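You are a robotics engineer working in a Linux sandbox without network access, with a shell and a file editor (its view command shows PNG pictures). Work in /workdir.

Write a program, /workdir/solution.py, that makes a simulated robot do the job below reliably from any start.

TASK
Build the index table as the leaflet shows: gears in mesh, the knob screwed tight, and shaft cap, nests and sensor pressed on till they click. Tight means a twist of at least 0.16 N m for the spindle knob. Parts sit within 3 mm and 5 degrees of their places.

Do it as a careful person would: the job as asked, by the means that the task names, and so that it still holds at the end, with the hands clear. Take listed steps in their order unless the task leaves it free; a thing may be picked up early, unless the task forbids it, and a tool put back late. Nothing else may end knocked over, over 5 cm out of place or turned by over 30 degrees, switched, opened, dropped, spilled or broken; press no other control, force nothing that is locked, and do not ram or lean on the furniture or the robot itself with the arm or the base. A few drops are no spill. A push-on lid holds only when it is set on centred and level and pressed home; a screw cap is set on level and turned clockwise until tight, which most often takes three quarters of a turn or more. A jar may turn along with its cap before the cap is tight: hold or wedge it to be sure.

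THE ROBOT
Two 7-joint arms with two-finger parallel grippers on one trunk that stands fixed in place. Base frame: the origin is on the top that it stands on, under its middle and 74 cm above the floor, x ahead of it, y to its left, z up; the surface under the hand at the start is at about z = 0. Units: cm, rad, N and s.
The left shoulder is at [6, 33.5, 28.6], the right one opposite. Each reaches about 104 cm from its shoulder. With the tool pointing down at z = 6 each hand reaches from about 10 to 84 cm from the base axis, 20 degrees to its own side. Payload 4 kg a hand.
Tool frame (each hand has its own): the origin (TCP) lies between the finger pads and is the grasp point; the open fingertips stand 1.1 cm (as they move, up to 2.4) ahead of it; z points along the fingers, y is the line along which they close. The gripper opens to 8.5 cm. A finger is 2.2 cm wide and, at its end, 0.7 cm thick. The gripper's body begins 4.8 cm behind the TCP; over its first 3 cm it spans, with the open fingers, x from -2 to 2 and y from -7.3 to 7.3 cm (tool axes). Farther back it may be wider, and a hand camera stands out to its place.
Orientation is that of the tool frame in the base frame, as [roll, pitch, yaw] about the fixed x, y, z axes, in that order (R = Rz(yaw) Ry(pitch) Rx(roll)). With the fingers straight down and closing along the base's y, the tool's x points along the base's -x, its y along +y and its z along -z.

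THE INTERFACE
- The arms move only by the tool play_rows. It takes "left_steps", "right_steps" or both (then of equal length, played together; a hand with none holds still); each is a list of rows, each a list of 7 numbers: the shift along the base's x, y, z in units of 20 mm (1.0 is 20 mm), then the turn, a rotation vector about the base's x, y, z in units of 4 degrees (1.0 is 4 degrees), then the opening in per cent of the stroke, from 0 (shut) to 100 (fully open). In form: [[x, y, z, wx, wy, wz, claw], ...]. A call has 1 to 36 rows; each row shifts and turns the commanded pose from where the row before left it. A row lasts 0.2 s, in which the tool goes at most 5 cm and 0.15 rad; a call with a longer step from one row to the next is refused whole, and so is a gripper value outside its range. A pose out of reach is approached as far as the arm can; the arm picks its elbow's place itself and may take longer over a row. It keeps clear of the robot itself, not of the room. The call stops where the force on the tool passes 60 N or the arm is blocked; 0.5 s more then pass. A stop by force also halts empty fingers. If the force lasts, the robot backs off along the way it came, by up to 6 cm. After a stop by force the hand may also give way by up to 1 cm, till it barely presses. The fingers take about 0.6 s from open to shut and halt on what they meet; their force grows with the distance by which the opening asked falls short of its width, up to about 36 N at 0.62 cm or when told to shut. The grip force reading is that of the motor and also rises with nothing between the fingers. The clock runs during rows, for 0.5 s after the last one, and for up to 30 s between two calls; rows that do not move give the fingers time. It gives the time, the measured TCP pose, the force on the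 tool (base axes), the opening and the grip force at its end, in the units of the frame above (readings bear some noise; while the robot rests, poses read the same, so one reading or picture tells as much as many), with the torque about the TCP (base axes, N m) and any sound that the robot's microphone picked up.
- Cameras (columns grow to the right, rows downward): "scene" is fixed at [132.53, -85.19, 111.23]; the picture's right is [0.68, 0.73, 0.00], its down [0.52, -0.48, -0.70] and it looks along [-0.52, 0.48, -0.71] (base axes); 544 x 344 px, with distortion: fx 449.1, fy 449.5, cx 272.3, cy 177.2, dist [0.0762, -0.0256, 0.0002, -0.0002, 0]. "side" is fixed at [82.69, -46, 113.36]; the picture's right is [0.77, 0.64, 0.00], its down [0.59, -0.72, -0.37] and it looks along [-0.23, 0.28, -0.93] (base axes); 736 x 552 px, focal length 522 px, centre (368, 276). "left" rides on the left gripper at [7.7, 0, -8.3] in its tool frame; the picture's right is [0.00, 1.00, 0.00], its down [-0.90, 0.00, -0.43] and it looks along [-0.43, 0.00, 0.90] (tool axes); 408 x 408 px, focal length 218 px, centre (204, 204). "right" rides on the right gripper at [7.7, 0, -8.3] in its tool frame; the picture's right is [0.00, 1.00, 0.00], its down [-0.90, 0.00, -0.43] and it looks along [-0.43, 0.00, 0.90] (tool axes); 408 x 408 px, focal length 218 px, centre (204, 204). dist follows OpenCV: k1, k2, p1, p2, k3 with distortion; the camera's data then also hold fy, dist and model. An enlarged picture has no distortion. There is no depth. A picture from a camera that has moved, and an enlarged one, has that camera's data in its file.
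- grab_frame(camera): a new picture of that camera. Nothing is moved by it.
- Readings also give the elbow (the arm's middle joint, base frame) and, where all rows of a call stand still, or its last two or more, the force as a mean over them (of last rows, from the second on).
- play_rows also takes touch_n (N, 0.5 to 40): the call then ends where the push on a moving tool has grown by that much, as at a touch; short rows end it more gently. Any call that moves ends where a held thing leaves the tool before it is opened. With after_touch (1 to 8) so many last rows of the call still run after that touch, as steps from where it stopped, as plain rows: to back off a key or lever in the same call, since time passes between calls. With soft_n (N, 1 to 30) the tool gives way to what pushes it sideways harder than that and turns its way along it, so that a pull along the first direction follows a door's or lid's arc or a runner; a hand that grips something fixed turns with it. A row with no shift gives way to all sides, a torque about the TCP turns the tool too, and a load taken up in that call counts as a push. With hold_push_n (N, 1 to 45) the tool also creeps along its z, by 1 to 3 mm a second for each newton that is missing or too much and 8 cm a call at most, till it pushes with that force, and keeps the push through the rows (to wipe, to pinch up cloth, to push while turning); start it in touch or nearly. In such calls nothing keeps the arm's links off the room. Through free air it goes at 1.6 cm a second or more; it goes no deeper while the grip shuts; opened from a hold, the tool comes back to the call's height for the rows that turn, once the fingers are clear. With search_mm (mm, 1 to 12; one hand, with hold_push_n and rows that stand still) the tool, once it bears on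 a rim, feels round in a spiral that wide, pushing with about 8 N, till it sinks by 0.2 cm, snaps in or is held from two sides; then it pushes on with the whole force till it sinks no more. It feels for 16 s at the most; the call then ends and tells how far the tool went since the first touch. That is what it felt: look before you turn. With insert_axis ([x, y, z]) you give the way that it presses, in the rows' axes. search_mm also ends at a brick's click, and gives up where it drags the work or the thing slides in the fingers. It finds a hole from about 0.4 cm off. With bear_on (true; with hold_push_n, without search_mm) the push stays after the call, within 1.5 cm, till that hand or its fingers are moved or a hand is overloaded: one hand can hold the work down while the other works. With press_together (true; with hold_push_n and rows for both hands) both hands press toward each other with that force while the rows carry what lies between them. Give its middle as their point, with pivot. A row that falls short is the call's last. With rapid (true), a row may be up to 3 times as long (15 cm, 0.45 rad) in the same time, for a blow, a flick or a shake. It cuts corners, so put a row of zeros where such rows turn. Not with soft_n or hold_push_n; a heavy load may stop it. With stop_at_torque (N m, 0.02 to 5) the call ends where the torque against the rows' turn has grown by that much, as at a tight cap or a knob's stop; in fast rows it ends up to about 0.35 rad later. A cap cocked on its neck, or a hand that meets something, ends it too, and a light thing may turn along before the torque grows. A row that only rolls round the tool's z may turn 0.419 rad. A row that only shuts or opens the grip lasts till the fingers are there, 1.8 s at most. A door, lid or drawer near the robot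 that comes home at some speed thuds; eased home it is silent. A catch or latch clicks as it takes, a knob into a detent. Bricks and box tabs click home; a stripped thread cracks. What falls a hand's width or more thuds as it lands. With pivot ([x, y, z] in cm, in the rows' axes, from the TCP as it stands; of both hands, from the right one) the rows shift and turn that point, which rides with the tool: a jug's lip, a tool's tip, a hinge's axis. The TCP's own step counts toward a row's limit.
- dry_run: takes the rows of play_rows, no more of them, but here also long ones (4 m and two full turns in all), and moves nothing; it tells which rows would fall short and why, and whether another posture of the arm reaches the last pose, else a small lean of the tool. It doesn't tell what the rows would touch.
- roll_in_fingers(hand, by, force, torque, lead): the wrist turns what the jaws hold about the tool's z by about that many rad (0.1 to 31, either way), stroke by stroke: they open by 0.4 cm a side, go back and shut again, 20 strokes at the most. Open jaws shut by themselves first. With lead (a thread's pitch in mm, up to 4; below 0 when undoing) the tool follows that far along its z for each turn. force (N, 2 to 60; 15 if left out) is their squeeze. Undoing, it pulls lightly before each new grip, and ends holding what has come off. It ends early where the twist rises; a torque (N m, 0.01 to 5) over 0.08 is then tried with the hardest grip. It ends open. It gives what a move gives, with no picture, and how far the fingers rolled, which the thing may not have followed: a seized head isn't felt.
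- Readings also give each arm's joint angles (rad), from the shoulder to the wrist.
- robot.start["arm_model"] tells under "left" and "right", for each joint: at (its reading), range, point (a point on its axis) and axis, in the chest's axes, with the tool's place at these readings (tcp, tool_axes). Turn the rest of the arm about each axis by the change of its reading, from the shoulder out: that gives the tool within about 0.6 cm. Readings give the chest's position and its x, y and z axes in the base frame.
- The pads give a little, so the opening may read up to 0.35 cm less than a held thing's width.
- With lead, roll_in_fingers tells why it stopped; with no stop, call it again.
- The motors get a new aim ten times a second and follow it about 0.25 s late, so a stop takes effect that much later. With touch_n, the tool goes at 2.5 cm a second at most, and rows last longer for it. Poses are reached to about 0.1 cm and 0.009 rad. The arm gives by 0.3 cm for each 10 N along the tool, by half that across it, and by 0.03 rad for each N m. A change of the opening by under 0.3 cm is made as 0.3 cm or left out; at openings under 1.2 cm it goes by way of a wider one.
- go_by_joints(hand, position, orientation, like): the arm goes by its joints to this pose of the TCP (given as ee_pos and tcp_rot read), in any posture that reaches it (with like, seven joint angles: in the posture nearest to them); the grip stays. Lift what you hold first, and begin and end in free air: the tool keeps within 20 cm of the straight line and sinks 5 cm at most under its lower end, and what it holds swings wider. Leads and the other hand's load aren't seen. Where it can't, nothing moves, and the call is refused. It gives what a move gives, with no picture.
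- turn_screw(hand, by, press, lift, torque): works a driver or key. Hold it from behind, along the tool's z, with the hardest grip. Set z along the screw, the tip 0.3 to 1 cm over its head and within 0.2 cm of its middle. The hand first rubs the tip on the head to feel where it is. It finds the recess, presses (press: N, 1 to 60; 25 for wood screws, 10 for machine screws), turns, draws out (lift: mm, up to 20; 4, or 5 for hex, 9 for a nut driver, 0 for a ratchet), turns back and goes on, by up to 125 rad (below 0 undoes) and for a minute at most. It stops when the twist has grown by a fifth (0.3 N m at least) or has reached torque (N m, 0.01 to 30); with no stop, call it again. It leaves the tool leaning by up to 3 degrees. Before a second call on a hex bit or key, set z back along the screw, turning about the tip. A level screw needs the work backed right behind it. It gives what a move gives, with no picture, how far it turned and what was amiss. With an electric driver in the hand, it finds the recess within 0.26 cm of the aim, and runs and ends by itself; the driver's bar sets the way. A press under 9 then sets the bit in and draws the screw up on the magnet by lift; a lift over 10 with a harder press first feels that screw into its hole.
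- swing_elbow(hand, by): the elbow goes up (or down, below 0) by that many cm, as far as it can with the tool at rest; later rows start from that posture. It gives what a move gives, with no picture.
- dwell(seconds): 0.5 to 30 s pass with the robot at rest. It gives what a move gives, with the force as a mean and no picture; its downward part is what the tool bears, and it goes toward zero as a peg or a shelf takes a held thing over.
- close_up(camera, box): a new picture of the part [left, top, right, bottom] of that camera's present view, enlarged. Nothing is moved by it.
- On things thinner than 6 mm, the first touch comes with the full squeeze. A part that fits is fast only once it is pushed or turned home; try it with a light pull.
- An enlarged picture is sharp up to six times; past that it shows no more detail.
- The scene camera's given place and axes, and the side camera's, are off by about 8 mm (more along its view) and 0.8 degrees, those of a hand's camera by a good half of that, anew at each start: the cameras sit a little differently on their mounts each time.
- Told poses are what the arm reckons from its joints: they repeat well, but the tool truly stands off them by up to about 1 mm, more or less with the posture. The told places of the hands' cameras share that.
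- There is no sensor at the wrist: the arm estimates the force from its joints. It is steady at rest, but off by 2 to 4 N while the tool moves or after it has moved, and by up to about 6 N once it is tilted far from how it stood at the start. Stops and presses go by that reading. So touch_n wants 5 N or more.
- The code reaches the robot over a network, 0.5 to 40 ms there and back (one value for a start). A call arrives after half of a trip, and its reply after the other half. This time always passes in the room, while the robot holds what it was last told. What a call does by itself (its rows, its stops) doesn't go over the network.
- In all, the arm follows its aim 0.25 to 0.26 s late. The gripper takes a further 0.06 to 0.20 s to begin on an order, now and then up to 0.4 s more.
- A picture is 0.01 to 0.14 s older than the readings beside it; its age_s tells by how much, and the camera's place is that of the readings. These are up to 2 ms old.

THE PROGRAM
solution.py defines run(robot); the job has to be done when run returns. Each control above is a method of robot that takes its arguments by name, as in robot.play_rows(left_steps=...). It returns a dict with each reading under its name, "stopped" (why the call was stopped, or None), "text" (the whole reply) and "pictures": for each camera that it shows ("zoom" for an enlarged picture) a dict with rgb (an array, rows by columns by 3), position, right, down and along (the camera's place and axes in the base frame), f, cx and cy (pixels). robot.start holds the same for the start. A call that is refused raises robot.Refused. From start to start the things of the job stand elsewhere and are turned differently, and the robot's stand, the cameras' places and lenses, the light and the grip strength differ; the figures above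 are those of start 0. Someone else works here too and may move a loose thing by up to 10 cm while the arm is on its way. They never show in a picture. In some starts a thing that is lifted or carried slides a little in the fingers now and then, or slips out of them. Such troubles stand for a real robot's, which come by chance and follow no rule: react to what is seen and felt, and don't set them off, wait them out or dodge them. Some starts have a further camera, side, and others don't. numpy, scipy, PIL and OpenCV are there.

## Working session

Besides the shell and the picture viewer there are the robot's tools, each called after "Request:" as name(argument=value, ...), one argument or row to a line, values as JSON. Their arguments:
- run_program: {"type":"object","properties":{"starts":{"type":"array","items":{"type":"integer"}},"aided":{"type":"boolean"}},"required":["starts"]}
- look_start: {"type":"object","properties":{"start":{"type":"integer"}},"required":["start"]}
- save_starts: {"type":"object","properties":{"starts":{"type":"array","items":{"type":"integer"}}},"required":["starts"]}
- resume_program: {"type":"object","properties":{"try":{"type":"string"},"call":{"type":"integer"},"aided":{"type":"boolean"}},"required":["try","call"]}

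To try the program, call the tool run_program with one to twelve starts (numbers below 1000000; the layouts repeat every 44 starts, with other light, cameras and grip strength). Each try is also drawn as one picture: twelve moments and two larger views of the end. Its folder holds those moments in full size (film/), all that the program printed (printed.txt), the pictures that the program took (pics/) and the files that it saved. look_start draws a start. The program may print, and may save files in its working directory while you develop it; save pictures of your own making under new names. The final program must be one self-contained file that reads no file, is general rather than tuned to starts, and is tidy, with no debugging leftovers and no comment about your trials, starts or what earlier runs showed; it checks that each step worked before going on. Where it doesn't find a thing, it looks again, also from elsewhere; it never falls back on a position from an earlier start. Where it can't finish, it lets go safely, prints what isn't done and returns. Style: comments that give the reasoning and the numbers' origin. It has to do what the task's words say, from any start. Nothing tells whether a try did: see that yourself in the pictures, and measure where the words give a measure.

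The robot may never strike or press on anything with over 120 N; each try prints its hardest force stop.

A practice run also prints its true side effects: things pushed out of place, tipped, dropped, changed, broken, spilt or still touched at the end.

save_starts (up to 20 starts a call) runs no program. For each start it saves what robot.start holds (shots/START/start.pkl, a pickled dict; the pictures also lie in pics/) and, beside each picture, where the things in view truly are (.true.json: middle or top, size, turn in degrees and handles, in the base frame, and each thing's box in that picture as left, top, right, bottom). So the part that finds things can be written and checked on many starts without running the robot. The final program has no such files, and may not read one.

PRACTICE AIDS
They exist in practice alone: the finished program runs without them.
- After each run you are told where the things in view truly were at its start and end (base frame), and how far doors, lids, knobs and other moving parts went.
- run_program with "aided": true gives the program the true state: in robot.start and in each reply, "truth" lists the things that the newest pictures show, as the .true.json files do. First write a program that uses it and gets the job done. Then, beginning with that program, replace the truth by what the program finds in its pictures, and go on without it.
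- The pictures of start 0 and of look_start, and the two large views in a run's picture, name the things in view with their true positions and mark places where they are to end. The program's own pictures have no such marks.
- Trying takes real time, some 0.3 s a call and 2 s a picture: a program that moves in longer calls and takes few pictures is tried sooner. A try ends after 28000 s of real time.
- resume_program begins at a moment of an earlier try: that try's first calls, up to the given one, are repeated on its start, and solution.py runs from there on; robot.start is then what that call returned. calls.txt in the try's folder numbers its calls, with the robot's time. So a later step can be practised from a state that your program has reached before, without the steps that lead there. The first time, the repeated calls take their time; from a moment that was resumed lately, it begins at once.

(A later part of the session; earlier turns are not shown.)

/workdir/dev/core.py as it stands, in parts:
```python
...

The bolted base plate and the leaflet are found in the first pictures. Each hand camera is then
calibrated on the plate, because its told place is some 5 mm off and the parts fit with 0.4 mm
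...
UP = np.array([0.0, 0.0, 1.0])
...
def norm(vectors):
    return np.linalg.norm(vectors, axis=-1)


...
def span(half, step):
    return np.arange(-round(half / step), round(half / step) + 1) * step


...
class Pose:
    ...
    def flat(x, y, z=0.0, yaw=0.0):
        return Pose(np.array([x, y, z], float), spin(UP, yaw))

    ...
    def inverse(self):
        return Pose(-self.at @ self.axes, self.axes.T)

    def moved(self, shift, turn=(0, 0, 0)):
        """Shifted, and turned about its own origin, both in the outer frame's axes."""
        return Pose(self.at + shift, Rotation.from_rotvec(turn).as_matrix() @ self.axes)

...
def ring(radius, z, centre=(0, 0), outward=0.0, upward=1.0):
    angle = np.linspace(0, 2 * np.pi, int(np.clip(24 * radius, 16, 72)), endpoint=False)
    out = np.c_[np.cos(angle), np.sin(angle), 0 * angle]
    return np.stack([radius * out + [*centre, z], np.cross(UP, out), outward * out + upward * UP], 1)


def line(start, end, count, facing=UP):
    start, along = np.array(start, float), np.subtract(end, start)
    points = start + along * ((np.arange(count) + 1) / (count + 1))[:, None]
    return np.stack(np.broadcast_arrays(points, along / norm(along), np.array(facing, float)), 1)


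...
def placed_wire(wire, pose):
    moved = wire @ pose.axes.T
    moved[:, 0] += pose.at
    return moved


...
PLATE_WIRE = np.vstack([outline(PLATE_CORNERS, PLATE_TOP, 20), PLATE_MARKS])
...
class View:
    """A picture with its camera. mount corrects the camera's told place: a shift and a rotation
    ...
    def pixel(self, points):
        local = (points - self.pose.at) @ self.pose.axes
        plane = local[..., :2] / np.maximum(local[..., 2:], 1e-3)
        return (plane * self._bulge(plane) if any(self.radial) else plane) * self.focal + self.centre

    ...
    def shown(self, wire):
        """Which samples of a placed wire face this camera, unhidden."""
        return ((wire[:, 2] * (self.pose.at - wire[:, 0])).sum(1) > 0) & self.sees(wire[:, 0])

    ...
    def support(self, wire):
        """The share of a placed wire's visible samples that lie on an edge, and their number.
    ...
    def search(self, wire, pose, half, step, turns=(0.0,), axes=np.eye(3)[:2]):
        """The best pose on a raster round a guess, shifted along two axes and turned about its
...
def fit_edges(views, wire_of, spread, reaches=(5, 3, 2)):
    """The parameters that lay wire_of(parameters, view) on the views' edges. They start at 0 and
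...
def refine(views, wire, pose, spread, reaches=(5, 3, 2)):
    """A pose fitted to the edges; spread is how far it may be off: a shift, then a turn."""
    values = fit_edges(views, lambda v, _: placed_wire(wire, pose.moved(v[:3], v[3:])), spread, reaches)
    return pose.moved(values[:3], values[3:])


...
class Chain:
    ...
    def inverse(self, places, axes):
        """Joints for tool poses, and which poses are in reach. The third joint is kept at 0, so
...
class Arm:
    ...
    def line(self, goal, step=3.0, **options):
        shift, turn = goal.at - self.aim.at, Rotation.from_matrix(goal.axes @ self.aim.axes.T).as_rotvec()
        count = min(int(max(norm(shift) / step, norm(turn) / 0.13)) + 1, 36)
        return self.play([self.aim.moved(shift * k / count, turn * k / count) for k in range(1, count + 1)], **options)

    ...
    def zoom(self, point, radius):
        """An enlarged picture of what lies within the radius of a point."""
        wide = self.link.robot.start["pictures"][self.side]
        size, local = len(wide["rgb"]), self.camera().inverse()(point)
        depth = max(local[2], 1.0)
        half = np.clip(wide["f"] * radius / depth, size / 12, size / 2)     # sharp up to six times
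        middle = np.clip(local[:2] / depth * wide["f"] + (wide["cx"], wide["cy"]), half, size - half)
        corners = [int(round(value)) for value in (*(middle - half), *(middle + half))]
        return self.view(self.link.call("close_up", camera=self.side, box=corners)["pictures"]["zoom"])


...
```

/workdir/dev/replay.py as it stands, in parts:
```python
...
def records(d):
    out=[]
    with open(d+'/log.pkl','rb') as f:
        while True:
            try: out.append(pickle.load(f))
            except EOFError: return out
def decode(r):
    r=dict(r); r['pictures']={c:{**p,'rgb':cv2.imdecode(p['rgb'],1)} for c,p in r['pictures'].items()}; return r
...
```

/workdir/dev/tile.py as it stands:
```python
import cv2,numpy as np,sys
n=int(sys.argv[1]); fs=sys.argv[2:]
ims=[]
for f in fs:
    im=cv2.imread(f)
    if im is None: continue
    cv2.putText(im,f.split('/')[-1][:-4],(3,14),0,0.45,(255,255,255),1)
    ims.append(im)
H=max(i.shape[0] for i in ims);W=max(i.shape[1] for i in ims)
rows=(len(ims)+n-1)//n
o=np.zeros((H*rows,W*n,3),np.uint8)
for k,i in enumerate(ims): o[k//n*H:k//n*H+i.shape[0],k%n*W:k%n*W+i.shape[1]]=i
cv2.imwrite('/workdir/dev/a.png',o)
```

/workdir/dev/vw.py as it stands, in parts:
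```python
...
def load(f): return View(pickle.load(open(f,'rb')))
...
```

Request:
run_program(
  starts=[0,1,2,3,5,6,7,8],
)

```text
start 0: the program ran to its end; ended at 78 s after 41 calls; force stops 0; side effects: none; picture: runs/008_start0/film.png
truly, at the start (base frame, cm): bearing middle [46.6, 6.5, 0.5], turned 147.0 degrees; large gear middle [99.9, -21.5, 2.6], turned 61.0 degrees; small gear middle [77.9, -16.0, 0.7], turned 22.0 degrees; index disc middle [29.4, 1.5, 1.2], turned 2.0 degrees; collar middle [65.2, -20.8, 0.5], turned -174.0 degrees; shaft cap middle [81.8, -10.0, 0.7], turned 135.0 degrees; spindle knob middle [67.9, 2.1, 1.0], turned 101.0 degrees; position sensor middle [89.1, 3.6, 2.3], turned -167.0 degrees; workpiece nest middle [29.1, -13.1, 0.9], turned 166.0 degrees; workpiece nest middle [48.4, -22.4, 0.9], turned -161.0 degrees; workpiece nest middle [17.8, -9.5, 0.9], turned 101.0 degrees; workpiece nest middle [17.2, 7.6, 0.9], turned -125.0 degrees; leaflet middle [50.7, 24.4, 13.3], turned -5.0 degrees
truly, at the end (base frame, cm): bearing middle [46.6, 6.5, 0.5], turned 147.0 degrees; large gear middle [99.9, -21.5, 2.6], turned 61.0 degrees; small gear middle [77.9, -16.0, 0.7], turned 22.0 degrees; index disc middle [29.4, 1.5, 1.2], turned 2.0 degrees; collar middle [65.2, -20.8, 0.5], turned -174.0 degrees; shaft cap middle [81.8, -10.0, 0.7], turned 135.0 degrees; spindle knob middle [67.9, 2.1, 1.0], turned 101.0 degrees; position sensor middle [89.1, 3.6, 2.3], turned -167.0 degrees; workpiece nest middle [29.1, -13.1, 0.9], turned 166.0 degrees; workpiece nest middle [48.4, -22.4, 0.9], turned -161.0 degrees; workpiece nest middle [17.8, -9.5, 0.9], turned 101.0 degrees; workpiece nest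 middle [17.2, 7.6, 0.9], turned -125.0 degrees; leaflet middle [50.7, 24.4, 13.3], turned -5.0 degrees
TROUBLE the left camera doesn't make out the plate
TROUBLE the right camera doesn't make out the plate
still 67.6 [ 4.  0. -1.] [ 0.  2. -0.] [-0.4  0.5 -0.7]
still 68.4 [4. 0. 0.] [ 0.  2. -0.] [-0.5  0.5 -0.7]
(0, 0, -1) 69.1 [3. 3. 2.] [ 0.  2. -0.] [1.1 0.3 0.9]
(0, 0, -1) 69.9 [4. 1. 6.] [ 0.  2. -0.] [-0.8 -0.6 -0.9]
(0, 0, -0.2) 70.6 [4. 1. 3.] [ 0.  2. -0.] [ 0.4 -0.9  0.2]
(0.03, 0, 0) 71.3 [2. 2. 6.] [ 0.  2. -0.] [ 0.3 -1.   0.2]
(0.03, 0, 0) 72.1 [-1.  2.  5.] [ 0.  2. -0.] [ 0.3 -1.1  0.2]
(0.03, 0, 0) 72.8 [9. 3. 4.] [ 0.  2. -0.] [ 0.3 -0.4 -0.7]
(0, 0.05, 0) 73.6 [-0.  6.  1.] [ 0.  2. -0.] [-0.4 -0.3 -1. ]
(0, 0, 2) 74.3 [2. 4. 6.] [ 0.  2. -0.] [ 1.   0.1 -0.4]
(1, 0, 0) 75.2 [ 3. -1. -3.] [0. 4. 0.] [-1.  -0.1 -0.1]
(0, 0, -1) 76.0 [ 4.  1. -1.] [ 0.  2. -0.] [ 0.4 -0.6 -1.1]
(0, 0, 0) 76.7 [4. 1. 0.] [ 0.  2. -0.] [ 0.3 -0.8 -1.1]
(0, 0, 1) 77.5 [ 4. -0.  7.] [ 0.  2. -0.] [ 0.4 -1.3  0.1]
(0, 0, -1) 78.2 [ 3. -1.  4.] [ 0.  2. -0.] [-0.3 -0.9 -0.3]
real 101 cpu 11 rss 211

start 1: the program ran to its end; ended at 78 s after 39 calls; force stops 0; side effects: none; picture: runs/008_start1/film.png
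truly, at the start (base frame, cm): bearing middle [14.1, 20.9, 0.5], turned 117.0 degrees; large gear middle [45.4, -15.5, 2.6], turned -131.0 degrees; small gear middle [34.0, 4.1, 0.7], turned -132.0 degrees; index disc middle [39.0, 46.3, 1.2], turned -98.0 degrees; collar middle [46.3, -2.2, 0.5], turned 142.0 degrees; shaft cap middle [24.3, -20.3, 0.7], turned 30.0 degrees; spindle knob middle [9.5, 14.4, 1.0], turned -27.0 degrees; position sensor middle [27.3, -26.7, 2.3], turned 132.0 degrees; workpiece nest middle [17.8, 36.5, 0.9], turned 179.0 degrees; workpiece nest middle [10.6, 55.4, 0.9], turned -9.0 degrees; workpiece nest middle [43.6, 67.8, 0.9], turned 59.0 degrees; workpiece nest middle [19.3, 61.2, 0.9], turned 72.0 degrees; leaflet middle [61.6, 21.1, 13.3], turned -90.0 degrees
truly, at the end (base frame, cm): bearing middle [14.1, 20.9, 0.5], turned 117.0 degrees; large gear middle [45.4, -15.5, 2.6], turned -131.0 degrees; small gear middle [34.0, 4.1, 0.7], turned -132.0 degrees; index disc middle [39.0, 46.3, 1.2], turned -98.0 degrees; collar middle [46.3, -2.2, 0.5], turned 142.0 degrees; shaft cap middle [24.3, -20.3, 0.7], turned 30.0 degrees; spindle knob middle [9.5, 14.4, 1.0], turned -27.0 degrees; position sensor middle [27.3, -26.7, 2.3], turned 132.0 degrees; workpiece nest middle [17.8, 36.5, 0.9], turned 179.0 degrees; workpiece nest middle [10.6, 55.4, 0.9], turned -9.0 degrees; workpiece nest middle [43.6, 67.8, 0.9], turned 59.0 degrees; workpiece nest middle [19.3, 61.2, 0.9], turned 72.0 degrees; leaflet middle [61.6, 21.1, 13.3], turned -90.0 degrees
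TROUBLE the left camera doesn't make out the plate
TROUBLE the right camera doesn't make out the plate
still 68.1 [ 1.  3. -4.] [-3.  1.  0.] [ 0.2  1.2 -1.4]
still 68.8 [ 1.  3. -3.] [-3.  1.  0.] [ 0.2  1.3 -1.4]
(0, 0, -1) 69.5 [2. 6. 1.] [-3.  1.  0.] [0.9 0.8 0.7]
(0, 0, -1) 70.2 [1. 6. 2.] [-3.  2.  0.] [ 1.   0.7 -0.8]
(0, 0, -0.2) 71.0 [ 1.  8. -1.] [-3.  1.  0.] [-0.3  1.1 -0.5]
(0.03, 0, 0) 71.7 [-2.  8.  0.] [-3.  1.  0.] [-0.3  1.  -0.5]
(0.03, 0, 0) 72.4 [-5.  8.  0.] [-3.  1.  0.] [-0.3  1.  -0.5]
(0.03, 0, 0) 73.1 [-8.  8.  0.] [-3.  1.  0.] [-0.3  1.1 -0.5]
(0, 0.05, 0) 73.8 [-2.  7.  1.] [-3.  1.  0.] [-1.   0.6 -0.3]
(0, 0, 2) 74.5 [-1.  8.  4.] [-1.  2.  0.] [-1.   1.6 -0.4]
(1, 0, 0) 75.2 [3. 5. 5.] [-3.  2.  0.] [-1.1  2.1 -0.4]
(0, 0, -1) 76.0 [-1.  2. -4.] [-3.  2.  0.] [-1.3  1.1  1. ]
(0, 0, 0) 76.7 [-1.  2.  0.] [-3.  1.  0.] [-1.3  1.1  0.9]
(0, 0, 1) 77.4 [-1. -1.  1.] [-3.  1.  0.] [-0.9  1.4 -1. ]
(0, 0, -1) 78.1 [-3.  6.  3.] [-3.  2.  0.] [-0.4  1.2  1.4]
real 98 cpu 11 rss 211

start 2: the program ran to its end; ended at 59 s after 32 calls; force stops 0; side effects: none; picture: runs/008_start2/film.png
truly, at the start (base frame, cm): bearing middle [16.8, 26.9, 0.5], turned 152.0 degrees; large gear middle [19.4, 4.4, 2.6], turned -157.0 degrees; small gear middle [46.4, 11.8, 0.7], turned -150.0 degrees; index disc middle [58.6, 31.7, 1.2], turned 44.0 degrees; collar middle [0.4, 19.6, 0.5], turned -88.0 degrees; shaft cap middle [13.6, 13.0, 0.7], turned 109.0 degrees; spindle knob middle [8.8, 22.5, 1.0], turned 102.0 degrees; position sensor middle [11.2, -1.8, 2.3], turned -132.0 degrees; workpiece nest middle [49.6, 43.1, 0.9], turned -141.0 degrees; workpiece nest middle [32.9, 37.0, 0.9], turned -36.0 degrees; workpiece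 nest middle [72.3, 55.9, 0.9], turned -138.0 degrees; workpiece nest middle [58.5, 55.4, 0.9], turned 85.0 degrees; leaflet middle [54.6, -2.9, 13.3], turned -141.0 degrees
truly, at the end (base frame, cm): bearing middle [16.8, 26.9, 0.5], turned 152.0 degrees; large gear middle [19.4, 4.4, 2.6], turned -157.0 degrees; small gear middle [46.4, 11.8, 0.7], turned -150.0 degrees; index disc middle [58.6, 31.7, 1.2], turned 44.0 degrees; collar middle [0.4, 19.6, 0.5], turned -88.0 degrees; shaft cap middle [13.6, 13.0, 0.7], turned 109.0 degrees; spindle knob middle [8.8, 22.5, 1.0], turned 102.0 degrees; position sensor middle [11.2, -1.8, 2.3], turned -132.0 degrees; workpiece nest middle [49.6, 43.1, 0.9], turned -141.0 degrees; workpiece nest middle [32.9, 37.0, 0.9], turned -36.0 degrees; workpiece nest middle [72.3, 55.9, 0.9], turned -138.0 degrees; workpiece nest middle [58.5, 55.4, 0.9], turned 85.0 degrees
TROUBLE the left camera doesn't make out the plate
TROUBLE the right arm finds no free way
still 48.6 [5. 1. 0.] [-1.  2.  0.] [ 1.6  1.2 -0.4]
still 49.3 [5. 1. 0.] [-1.  2.  0.] [ 1.6  1.2 -0.7]
(0, 0, -1) 50.1 [ 5.  3. -2.] [0. 2. 0.] [1.1 1.3 1.3]
(0, 0, -1) 50.8 [ 3. 13.  0.] [0. 2. 0.] [0.2 0.2 1.1]
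(0, 0, -0.2) 51.5 [ 2.  7. -1.] [-1.  2.  0.] [0.9 0.1 0.9]
(0.03, 0, 0) 52.3 [-1.  8.  0.] [-1.  2.  0.] [1.  0.1 0.9]
(0.03, 0, 0) 53.0 [5. 4. 2.] [-1.  2.  1.] [ 0.6 -0.5  1.1]
(0.03, 0, 0) 53.7 [-0.  6.  2.] [-1.  2.  0.] [ 0.6 -0.7  1.2]
(0, 0.05, 0) 54.5 [8. 4. 3.] [-1.  2.  0.] [-1.6  0.  -0.2]
(0, 0, 2) 55.2 [ 3.  8. -2.] [-2.  3.  0.] [-1.2 -1.4 -0.8]
(1, 0, 0) 55.9 [ 3.  4. -1.] [-1.  2.  0.] [-1.4  1.6 -0.2]
(0, 0, -1) 56.6 [4. 5. 0.] [ 0.  2. -1.] [ 0.2 -0.4  1.2]
(0, 0, 0) 57.4 [ 5.  7. -4.] [-1.  2. -1.] [ 0.3 -0.6  1.5]
(0, 0, 1) 58.1 [ 4.  8. -6.] [-1.  2. -1.] [ 0.  -2.1 -2.9]
(0, 0, -1) 58.8 [ 3.  6. -2.] [ 0.  2. -1.] [-0.5  1.   1.8]
real 77 cpu 12 rss 211

start 3: the program ran to its end; ended at 80 s after 41 calls; force stops 0; side effects: none; picture: runs/008_start3/film.png
truly, at the start (base frame, cm): bearing middle [38.0, 0.9, 0.5], turned -138.0 degrees; large gear middle [31.6, -15.4, 2.6], turned 165.0 degrees; small gear middle [43.1, -9.8, 0.7], turned 47.0 degrees; index disc middle [49.3, 54.2, 1.2], turned -1.0 degrees; collar middle [44.8, 9.6, 0.5], turned 68.0 degrees; shaft cap middle [20.9, 5.6, 0.7], turned -52.0 degrees; spindle knob middle [10.6, 3.7, 1.0], turned 168.0 degrees; position sensor middle [15.5, -2.3, 2.3], turned -141.0 degrees; workpiece nest middle [29.0, 42.8, 0.9], turned -103.0 degrees; workpiece nest middle [26.0, 64.9, 0.9], turned 149.0 degrees; workpiece nest middle [43.6, 21.9, 0.9], turned -98.0 degrees; workpiece nest middle [9.4, 49.2, 0.9], turned -117.0 degrees; leaflet middle [61.9, 12.4, 13.3], turned -89.0 degrees
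truly, at the end (base frame, cm): bearing middle [38.0, 0.9, 0.5], turned -138.0 degrees; large gear middle [31.6, -15.4, 2.6], turned 165.0 degrees; small gear middle [43.1, -9.8, 0.7], turned 47.0 degrees; index disc middle [49.3, 54.2, 1.2], turned -1.0 degrees; collar middle [44.8, 9.6, 0.5], turned 68.0 degrees; shaft cap middle [20.9, 5.6, 0.7], turned -52.0 degrees; spindle knob middle [10.6, 3.7, 1.0], turned 168.0 degrees; position sensor middle [15.5, -2.3, 2.3], turned -141.0 degrees; workpiece nest middle [29.0, 42.8, 0.9], turned -103.0 degrees; workpiece nest middle [26.0, 64.9, 0.9], turned 149.0 degrees; workpiece nest middle [43.6, 21.9, 0.9], turned -98.0 degrees; workpiece nest middle [9.4, 49.2, 0.9], turned -117.0 degrees; leaflet middle [61.9, 12.4, 13.3], turned -89.0 degrees
TROUBLE the left camera doesn't make out the plate
TROUBLE the right camera doesn't make out the plate
still 70.2 [ 1.  3. -5.] [-4.  2. -0.] [-1.8 -1.2  0.1]
still 70.9 [ 1.  3. -4.] [-3.  1. -0.] [-1.8 -1.3  0.2]
(0, 0, -1) 71.6 [  0.   0. -10.] [-4.  2. -0.] [-2.4  0.   0. ]
(0, 0, -1) 72.3 [  1.   0. -12.] [-4.  2. -0.] [-2.2 -0.8  0. ]
(0, 0, -0.2) 73.0 [ -1.  -1. -11.] [-4.  2. -0.] [-2.1 -1.4  0. ]
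(0.03, 0, 0) 73.8 [ -4.   0. -10.] [-3.  1. -0.] [-2.  -1.3  0.1]
(0.03, 0, 0) 74.6 [-1.  0. -9.] [-3.  1. -0.] [-1.9 -0.6  0.7]
(0.03, 0, 0) 75.3 [  0.  -1. -12.] [-4.  2. -0.] [-1.6 -1.3  0.7]
(0, 0.05, 0) 76.1 [-1.  7. -9.] [-3.  1. -0.] [-1.9 -2.1  0.5]
(0, 0, 2) 76.8 [-2. -1. -9.] [-3.  1. -0.] [-2.2 -0.6 -0.5]
(1, 0, 0) 77.5 [ 2.  3. -8.] [-4.  2. -0.] [-1.8  0.4  0.2]
(0, 0, -1) 78.2 [-1.  0. -8.] [-4.  2. -0.] [-2.  -0.1  0.8]
(0, 0, 0) 78.9 [-1.  1. -8.] [-3.  1. -0.] [-2.  -0.1  0.8]
(0, 0, 1) 79.6 [-1.  4. -4.] [-3.  1. -0.] [-2.  -0.4 -0.1]
(0, 0, -1) 80.3 [ -3.  -1. -10.] [-4.  2. -0.] [-2.6 -1.   1.4]
real 96 cpu 11 rss 210

start 5: the program ran to its end; ended at 79 s after 40 calls; force stops 0; side effects: none; picture: runs/008_start5/film.png
truly, at the start (base frame, cm): bearing middle [0.3, -20.9, 0.5], turned 120.0 degrees; large gear middle [29.7, -25.0, 2.6], turned -57.0 degrees; small gear middle [8.4, 13.4, 0.7], turned -80.0 degrees; index disc middle [32.5, 47.1, 1.2], turned -5.0 degrees; collar middle [27.0, -7.0, 0.5], turned 94.0 degrees; shaft cap middle [3.1, 9.3, 0.7], turned 51.0 degrees; spindle knob middle [10.2, 6.3, 1.0], turned 75.0 degrees; position sensor middle [19.4, -6.2, 2.3], turned -80.0 degrees; workpiece nest middle [15.8, 33.0, 0.9], turned 3.0 degrees; workpiece nest middle [40.9, 27.0, 0.9], turned -108.0 degrees; workpiece nest middle [33.6, 33.2, 0.9], turned 96.0 degrees; workpiece nest middle [15.4, 52.2, 0.9], turned 149.0 degrees; leaflet middle [55.5, 12.4, 13.3], turned -92.0 degrees
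truly, at the end (base frame, cm): bearing middle [0.3, -20.9, 0.5], turned 120.0 degrees; large gear middle [29.7, -25.0, 2.6], turned -57.0 degrees; small gear middle [8.4, 13.4, 0.7], turned -80.0 degrees; index disc middle [32.5, 47.1, 1.2], turned -5.0 degrees; collar middle [27.0, -7.0, 0.5], turned 94.0 degrees; shaft cap middle [3.1, 9.3, 0.7], turned 51.0 degrees; spindle knob middle [10.2, 6.3, 1.0], turned 75.0 degrees; position sensor middle [19.4, -6.2, 2.3], turned -80.0 degrees; workpiece nest middle [15.8, 33.0, 0.9], turned 3.0 degrees; workpiece nest middle [40.9, 27.0, 0.9], turned -108.0 degrees; workpiece nest middle [33.6, 33.2, 0.9], turned 96.0 degrees; workpiece nest middle [15.4, 52.2, 0.9], turned 149.0 degrees; leaflet middle [55.5, 12.4, 13.3], turned -92.0 degrees
TROUBLE the left camera doesn't make out the plate
TROUBLE the right camera doesn't make out the plate
still 69.1 [ 2.  4. -5.] [-2. -0.  0.] [ 3.  -0.4 -1.7]
still 69.8 [ 2.  4. -4.] [-2. -0.  0.] [ 3.  -0.3 -1.8]
(0, 0, -1) 70.5 [1. 7. 1.] [-2. -0.  0.] [ 2.1 -1.5  0.2]
(0, 0, -1) 71.3 [-7.  0. -4.] [-3.  1.  0.] [ 2.1 -1.5  0.6]
(0, 0, -0.2) 72.0 [ 2.  4. -8.] [-2. -0.  0.] [ 1.2 -0.8 -0.2]
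(0.03, 0, 0) 72.8 [-2.  4. -5.] [-2. -0.  0.] [ 1.3 -0.8 -0.1]
(0.03, 0, 0) 73.5 [-5.  4. -6.] [-2. -0.  0.] [ 1.2 -0.8 -0.1]
(0.03, 0, 0) 74.2 [ 8.  0. -4.] [-2. -0.  0.] [ 1.  -1.1 -0.5]
(0, 0.05, 0) 75.0 [-0.  5. -6.] [-2. -0.  0.] [ 1.2 -1.2 -0.6]
(0, 0, 2) 75.7 [2. 5. 5.] [0. 0. 0.] [ 1.9 -2.5 -1.7]
(1, 0, 0) 76.4 [-2.  2.  2.] [-1.  1.  0.] [-0.2 -2.4 -1.2]
(0, 0, -1) 77.2 [ 1.  1. -7.] [-3.  1.  0.] [ 1.  -2.  -1.4]
(0, 0, 0) 77.9 [-0.  3. -1.] [-2. -0.  0.] [ 0.9 -2.1 -1.6]
(0, 0, 1) 78.6 [ 2.  3. -1.] [-1.  1.  0.] [ 1.4 -0.9 -3.8]
(0, 0, -1) 79.4 [ 3.  2. -7.] [-3.  1.  0.] [-0.3 -1.9 -1.2]
real 93 cpu 11 rss 208

start 6: the program ran to its end; ended at 76 s after 41 calls; force stops 0; side effects: none; picture: runs/008_start6/film.png
truly, at the start (base frame, cm): bearing middle [70.1, -19.2, 0.5], turned -29.0 degrees; large gear middle [97.0, 5.6, 2.6], turned -39.0 degrees; small gear middle [73.9, -2.4, 0.7], turned -128.0 degrees; index disc middle [33.0, 1.3, 1.2], turned -21.0 degrees; collar middle [71.8, 4.4, 0.5], turned 139.0 degrees; shaft cap middle [98.6, -17.9, 0.7], turned 46.0 degrees; spindle knob middle [53.0, -22.8, 1.0], turned -95.0 degrees; position sensor middle [80.7, 4.5, 2.3], turned -133.0 degrees; workpiece nest middle [44.2, -24.3, 0.9], turned 45.0 degrees; workpiece nest middle [30.6, -20.3, 0.9], turned 54.0 degrees; workpiece nest middle [13.1, -14.4, 0.9], turned 25.0 degrees; workpiece nest middle [18.4, 8.7, 0.9], turned -90.0 degrees; leaflet middle [46.8, 24.5, 13.3], turned 5.0 degrees
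truly, at the end (base frame, cm): bearing middle [70.1, -19.2, 0.5], turned -29.0 degrees; large gear middle [97.0, 5.6, 2.6], turned -39.0 degrees; small gear middle [73.9, -2.4, 0.7], turned -128.0 degrees; index disc middle [33.0, 1.3, 1.2], turned -21.0 degrees; collar middle [71.8, 4.4, 0.5], turned 139.0 degrees; shaft cap middle [98.6, -17.9, 0.7], turned 46.0 degrees; spindle knob middle [53.0, -22.8, 1.0], turned -95.0 degrees; position sensor middle [80.7, 4.5, 2.3], turned -133.0 degrees; workpiece nest middle [44.2, -24.3, 0.9], turned 45.0 degrees; workpiece nest middle [30.6, -20.3, 0.9], turned 54.0 degrees; workpiece nest middle [13.1, -14.4, 0.9], turned 25.0 degrees; workpiece nest middle [18.4, 8.7, 0.9], turned -90.0 degrees; leaflet middle [46.8, 24.5, 13.3], turned 5.0 degrees
TROUBLE the left camera doesn't make out the plate
TROUBLE the right camera doesn't make out the plate
still 66.0 [ 2.  3. -4.] [-1.  2. -0.] [ 2.7  2.5 -1.6]
still 66.8 [ 2.  3. -4.] [-1.  2. -0.] [ 2.6  2.3 -1.7]
(0, 0, -1) 67.5 [-2. -5. -5.] [-1.  2. -0.] [0.1 0.6 0.9]
(0, 0, -1) 68.2 [ 0. -4. -4.] [-1.  2. -0.] [-0.1  1.3  0.5]
(0, 0, -0.2) 68.9 [-1. -3.  1.] [-1.  2. -0.] [ 1.   1.4 -0.5]
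(0.03, 0, 0) 69.6 [-3. -2.  1.] [-1.  2. -0.] [ 1.   1.4 -0.4]
(0.03, 0, 0) 70.3 [-6. -2.  1.] [-1.  2. -0.] [ 0.7  1.6 -0.2]
(0.03, 0, 0) 71.0 [-1. -1. -3.] [-1.  2. -0.] [ 0.   2.  -0.8]
(0, 0.05, 0) 71.7 [-2. -7. -3.] [-1.  2. -0.] [ 0.1  1.9 -0.5]
(0, 0, 2) 72.5 [ 1.  7. -4.] [ 0.  1. -0.] [ 0.5  2.3 -1.2]
(1, 0, 0) 73.2 [ 1. -6. -1.] [-1.  2. -0.] [ 0.1  0.8 -1.7]
(0, 0, -1) 73.9 [ 0. -4. -7.] [-1.  2. -0.] [ 1.4  0.7 -0.6]
(0, 0, 0) 74.6 [-1. -4. -6.] [-1.  2. -0.] [ 1.5  0.7 -0.7]
(0, 0, 1) 75.3 [ 3.  2. -3.] [-1.  2. -0.] [ 0.5 -0.9 -2.2]
(0, 0, -1) 76.0 [-2. -1. -9.] [-1.  2. -0.] [ 0.3 -0.2  0.1]
real 98 cpu 11 rss 209

start 7: the program ran to its end; ended at 47 s after 28 calls; force stops 0; side effects: none; picture: runs/008_start7/film.png
truly, at the start (base frame, cm): bearing middle [2.8, -14.5, 0.5], turned -116.0 degrees; large gear middle [28.1, -16.3, 2.6], turned 92.0 degrees; small gear middle [31.0, 3.2, 0.7], turned 98.0 degrees; index disc middle [55.7, 40.0, 1.2], turned 53.0 degrees; collar middle [19.8, 24.8, 0.5], turned 26.0 degrees; shaft cap middle [14.7, 14.8, 0.7], turned 11.0 degrees; spindle knob middle [19.6, 10.2, 1.0], turned 158.0 degrees; position sensor middle [8.2, -6.2, 2.3], turned -133.0 degrees; workpiece nest middle [47.1, 17.5, 0.9], turned -146.0 degrees; workpiece nest middle [70.1, 45.5, 0.9], turned 14.0 degrees; workpiece nest middle [37.6, 47.8, 0.9], turned 130.0 degrees; workpiece nest middle [28.8, 39.3, 0.9], turned 61.0 degrees; leaflet middle [54.5, 1.4, 13.3], turned -136.0 degrees
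truly, at the end (base frame, cm): bearing middle [2.8, -14.5, 0.5], turned -116.0 degrees; large gear middle [28.1, -16.3, 2.6], turned 92.0 degrees; small gear middle [31.0, 3.2, 0.7], turned 98.0 degrees; index disc middle [55.7, 40.0, 1.2], turned 53.0 degrees; collar middle [19.8, 24.8, 0.5], turned 26.0 degrees; shaft cap middle [14.7, 14.8, 0.7], turned 11.0 degrees; spindle knob middle [19.6, 10.2, 1.0], turned 158.0 degrees; position sensor middle [8.2, -6.2, 2.3], turned -133.0 degrees; workpiece nest middle [47.1, 17.5, 0.9], turned -146.0 degrees; workpiece nest middle [70.1, 45.5, 0.9], turned 14.0 degrees; workpiece nest middle [37.6, 47.8, 0.9], turned 130.0 degrees; workpiece nest middle [28.8, 39.3, 0.9], turned 61.0 degrees; leaflet middle [54.5, 1.4, 13.3], turned -136.0 degrees
TROUBLE the right arm finds no free way
TROUBLE the right camera doesn't make out the plate
still 36.7 [ 1.  1. -5.] [-1.  2.  0.] [0.5 0.  0. ]
still 37.4 [ 0.  1. -4.] [-1.  2.  0.] [0.4 0.  0.1]
(0, 0, -1) 38.1 [-1. -1. -6.] [-3.  1.  0.] [ 0.8 -0.4  1.3]
(0, 0, -1) 38.8 [-1. -4. -3.] [-3.  1.  0.] [ 0.3 -0.8  0.6]
(0, 0, -0.2) 39.5 [ 1. -3. -4.] [-1.  2.  0.] [ 0.5 -0.7  1.1]
(0.03, 0, 0) 40.2 [-2. -3. -3.] [-1.  2.  0.] [ 0.3 -0.5  1.2]
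(0.03, 0, 0) 40.9 [-5. -3. -4.] [-1.  2.  0.] [ 0.5 -0.5  1. ]
(0.03, 0, 0) 41.6 [ 2. -5. -4.] [-1.  2.  0.] [ 0.4 -0.6  0.7]
(0, 0.05, 0) 42.3 [ 3. -0. -3.] [-1.  2.  0.] [ 0.3 -0.5  0.6]
(0, 0, 2) 43.0 [ 4. -1. -9.] [0. 0. 0.] [ 0.  -2.1 -0.6]
(1, 0, 0) 43.7 [-4. -2. -7.] [-1.  2.  0.] [-0.4 -0.4 -0.4]
(0, 0, -1) 44.5 [-3. -2. -2.] [-1.  2.  0.] [-0.4 -1.  -0.1]
(0, 0, 0) 45.1 [-3. -2. -3.] [-1.  2.  0.] [ 0.  -0.9  0.1]
(0, 0, 1) 45.9 [-3. -1. -1.] [0. 0. 0.] [-0.2 -1.1 -0.9]
(0, 0, -1) 46.6 [-1.  2. -6.] [-3.  1.  0.] [ 0.1 -1.2  0.4]
real 61 cpu 10 rss 209

start 8: the program ran to its end; ended at 81 s after 41 calls; force stops 0; side effects: none; picture: runs/008_start8/film.png
truly, at the start (base frame, cm): bearing middle [20.0, -23.6, 0.5], turned 108.0 degrees; large gear middle [42.2, -14.8, 2.6], turned 17.0 degrees; small gear middle [7.1, 5.3, 0.7], turned -86.0 degrees; index disc middle [38.8, 43.7, 1.2], turned -85.0 degrees; collar middle [30.8, -15.2, 0.5], turned -24.0 degrees; shaft cap middle [36.6, -2.0, 0.7], turned -86.0 degrees; spindle knob middle [44.3, 24.6, 1.0], turned -34.0 degrees; position sensor middle [21.7, -7.3, 2.3], turned 139.0 degrees; workpiece nest middle [26.1, 2.8, 0.9], turned -56.0 degrees; workpiece nest middle [20.5, 57.8, 0.9], turned 80.0 degrees; workpiece nest middle [23.6, 39.9, 0.9], turned 163.0 degrees; workpiece nest middle [19.3, 69.2, 0.9], turned -140.0 degrees; leaflet middle [59.8, 19.8, 13.3], turned -90.0 degrees
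truly, at the end (base frame, cm): bearing middle [20.0, -23.6, 0.5], turned 108.0 degrees; large gear middle [42.2, -14.8, 2.6], turned 17.0 degrees; small gear middle [7.1, 5.3, 0.7], turned -86.0 degrees; index disc middle [38.8, 43.7, 1.2], turned -85.0 degrees; collar middle [30.8, -15.2, 0.5], turned -24.0 degrees; shaft cap middle [36.6, -2.0, 0.7], turned -86.0 degrees; spindle knob middle [44.3, 24.6, 1.0], turned -34.0 degrees; position sensor middle [21.7, -7.3, 2.3], turned 139.0 degrees; workpiece nest middle [26.1, 2.8, 0.9], turned -56.0 degrees; workpiece nest middle [20.5, 57.8, 0.9], turned 80.0 degrees; workpiece nest middle [23.6, 39.9, 0.9], turned 163.0 degrees; workpiece nest middle [19.3, 69.2, 0.9], turned -140.0 degrees; leaflet middle [59.8, 19.8, 13.3], turned -90.0 degrees
TROUBLE the left camera doesn't make out the plate
TROUBLE the right camera doesn't make out the plate
still 70.8 [-2.  0. -1.] [-1.  2.  0.] [ 0.7  1.9 -1. ]
still 71.5 [-2.  0. -1.] [-1.  2.  0.] [ 0.7  1.9 -0.9]
(0, 0, -1) 72.2 [-3.  3. -3.] [-1.  2.  0.] [ 0.4  4.5 -2.7]
(0, 0, -1) 72.9 [-3.  2. -6.] [-4.  2. -0.] [-0.7  1.2 -0.8]
(0, 0, -0.2) 73.7 [-4.  1. -5.] [-1.  2.  0.] [ 0.2  1.1 -1.2]
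(0.03, 0, 0) 74.4 [-7.  1. -4.] [-1.  2.  0.] [ 0.1  1.1 -1.2]
(0.03, 0, 0) 75.1 [-10.   1.  -3.] [-1.  2.  0.] [ 0.2  1.2 -1.1]
(0.03, 0, 0) 75.8 [-3.  1. -4.] [-1.  2.  0.] [-1.   0.1 -0.9]
(0, 0.05, 0) 76.5 [-4. -3. -5.] [-1.  2.  0.] [-1.   0.1 -0.9]
(0, 0, 2) 77.3 [-10.   1.  -6.] [0. 0. 0.] [1.8 2.3 0.4]
(1, 0, 0) 78.0 [-10.   0.  -0.] [-1.  2.  0.] [-1.1  0.5 -1.3]
(0, 0, -1) 78.7 [-11.  -2.  -6.] [-4.  2. -0.] [ 0.6  1.9 -2.3]
(0, 0, 0) 79.4 [-8.  2. -2.] [-1.  2.  0.] [ 0.6  1.8 -2. ]
(0, 0, 1) 80.3 [-2.  0. -5.] [-1.  2. -1.] [-1.   0.4 -1.7]
(0, 0, -1) 81.0 [-13.   1.  -5.] [-4.  2. -0.] [2.4 0.3 1.3]
real 96 cpu 11 rss 211
```

```bash
cd /workdir; python3 dev/replay.py runs/008_start0 | head -3; ls dev/draw | head -20; python3 dev/tile.py 4 $(ls dev/draw/*.png | head -12)
```

```text
TROUBLE the left camera doesn't make out the plate
TROUBLE the right camera doesn't make out the plate
still 67.6 [ 4.  0. -1.] [ 0.  2. -0.] [-0.4  0.5 -0.7]
f003_001.png
f004_002.png
f006_003.png
f007_004.png
f009_005.png
f010_006.png
f012_007.png
f013_008.png
f016_009.png
f017_010.png
f019_011.png
f020_012.png
f022_013.png
f023_014.png
f025_015.png
f026_016.png
```

View /workdir/dev/a.png

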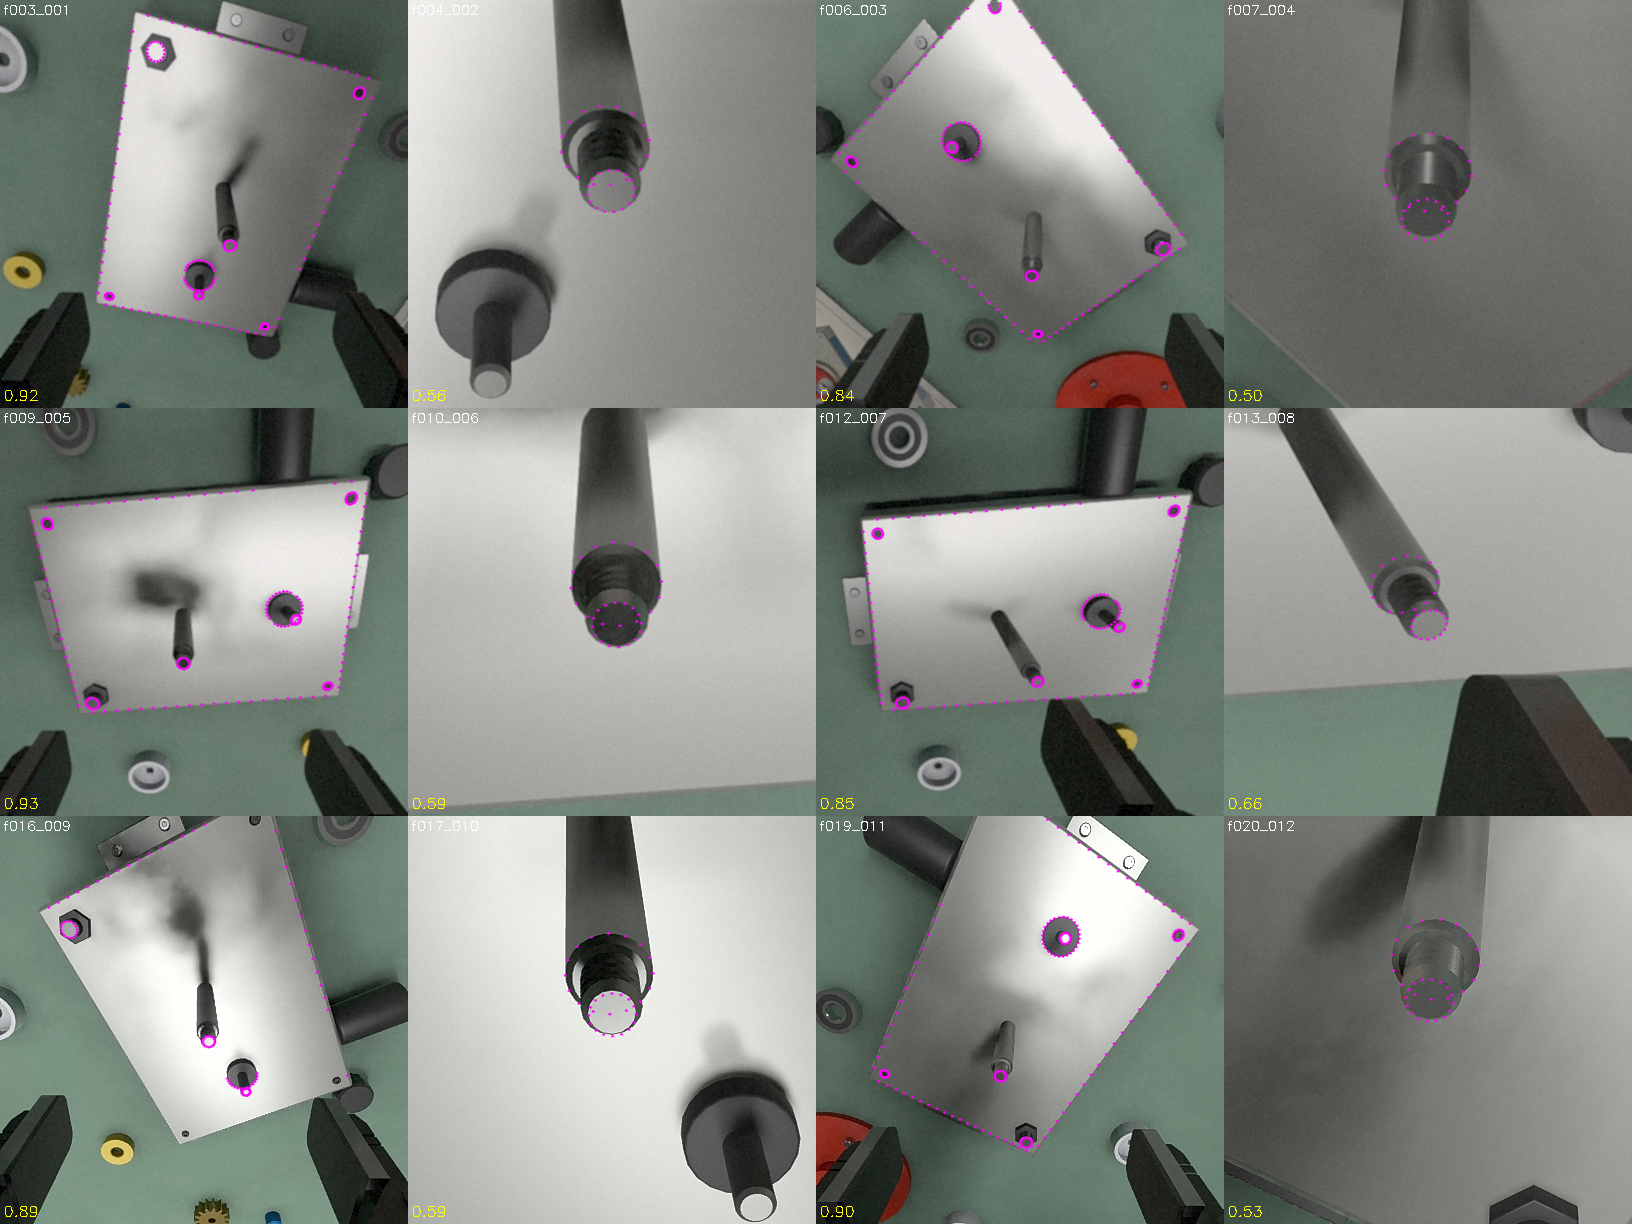

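```bash
cd /workdir; cat > dev/t2.py <<'E'
import sys; sys.path.insert(0,'/workdir/dev')
from core import *
from replay import records, decode
np.set_printoptions(precision=3,suppress=True,linewidth=200)
def flanks(radius, low, high, eye, centre=(0,0)):
    away=np.array(eye[:2])-centre; mid=np.arctan2(away[1],away[0]); half=np.arccos(min(radius/norm(away),1))
    return np.vstack([line((*(centre+radius*np.array([np.cos(a),np.sin(a)])),low),(*(centre+radius*np.array([np.cos(a),np.sin(a)])),high),10) for a in (mid-half,mid+half)])
out=[];ims=[]
for s in [0,1,3,5,6,8]:
    log=records(f'/workdir/runs/008_start{s}'); st=decode(log[0][2])
    pl=pickle.load(open('/workdir/dev/plates.pkl','rb'))[s] if 0 else None
    import pickle
    at,yaw=pickle.load(open('/workdir/dev/plates.pkl','rb'))[s]; P=Pose.flat(*at[:2],0,yaw)
    Z=[(k['camera'],decode(r)) for n,k,r in log if n=='close_up']
    for i in range(0,len(Z)-1,2):
        v=View(Z[i][1]['pictures']['zoom']); w=View(Z[i+1][1]['pictures']['zoom'])
        pose=v.search(PLATE_WIRE,P,3.0,0.25,span(0.08,0.01)); pose=refine([v],PLATE_WIRE,pose,(0.5,0.5,0.5,0.02,0.02,0.03),(8,5,3,2))
        eye=pose.inverse()(w.pose.at)
        def model(x):
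            return np.vstack([ring(0.3+x[2],11.6),ring(0.6+x[3],10.4+x[4],outward=1,upward=0.2),flanks(0.6+x[3],8,10.3,eye)])
        p2=w.search(model(np.zeros(5)),pose,0.3,0.02)
        x=fit_edges([w],lambda x,_:placed_wire(model(x),p2.moved((x[0],x[1],0))),(0.1,0.1,0.03,0.03,0.1),(8,5,3,2))
        W=placed_wire(model(x),p2.moved((x[0],x[1],0)))
        sup=w.support(W)[0]; d=p2.at+[x[0],x[1],0]-pose.at
        ax=w.pose.axes[:,0]
        out.append([s,sup,*x[2:],d@ax,d@np.cross(UP,ax)])
        im=(255*(w.rgb[:,:,::-1]/255.)**.7).astype(np.uint8); c=w.pixel(W[:16,0]).mean(0).astype(int)
        im=cv2.resize(im,None,fx=2,fy=2)
        for u in (w.pixel(W[w.shown(W),0])+.5)*2-.5: cv2.circle(im,(int(u[0]*16),int(u[1]*16)),16,(255,0,255),-1,cv2.LINE_AA,4)
        ims.append(np.pad(im,((200,200),(200,200),(0,0)))[2*c[1]-20:2*c[1]+280,2*c[0]+75:2*c[0]+325])
out=np.array(out); g=out[out[:,1]>0.8]; print(len(out),len(g),np.median(g,0),g.std(0)); print(np.sort(out[:,1]))
cv2.imwrite('/workdir/dev/a.png',np.vstack([np.hstack(ims[k:k+6]) for k in range(0,18,6)]))
E
python3 dev/t2.py
```

```text
46 40 [ 5.     0.911 -0.    -0.005 -0.01  -0.003 -0.005] [2.816 0.052 0.006 0.013 0.02  0.091 0.089]
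[0.277 0.711 0.717 0.733 0.8   0.8   0.804 0.822 0.822 0.822 0.826 0.844 0.844 0.848 0.867 0.867 0.867 0.87  0.87  0.87  0.889 0.889 0.889 0.889 0.891 0.911 0.911 0.911 0.913 0.933 0.935 0.935 0.935
 0.935 0.956 0.957 0.957 0.957 0.957 0.957 0.957 0.957 0.978 0.978 0.978 1.   ]
```

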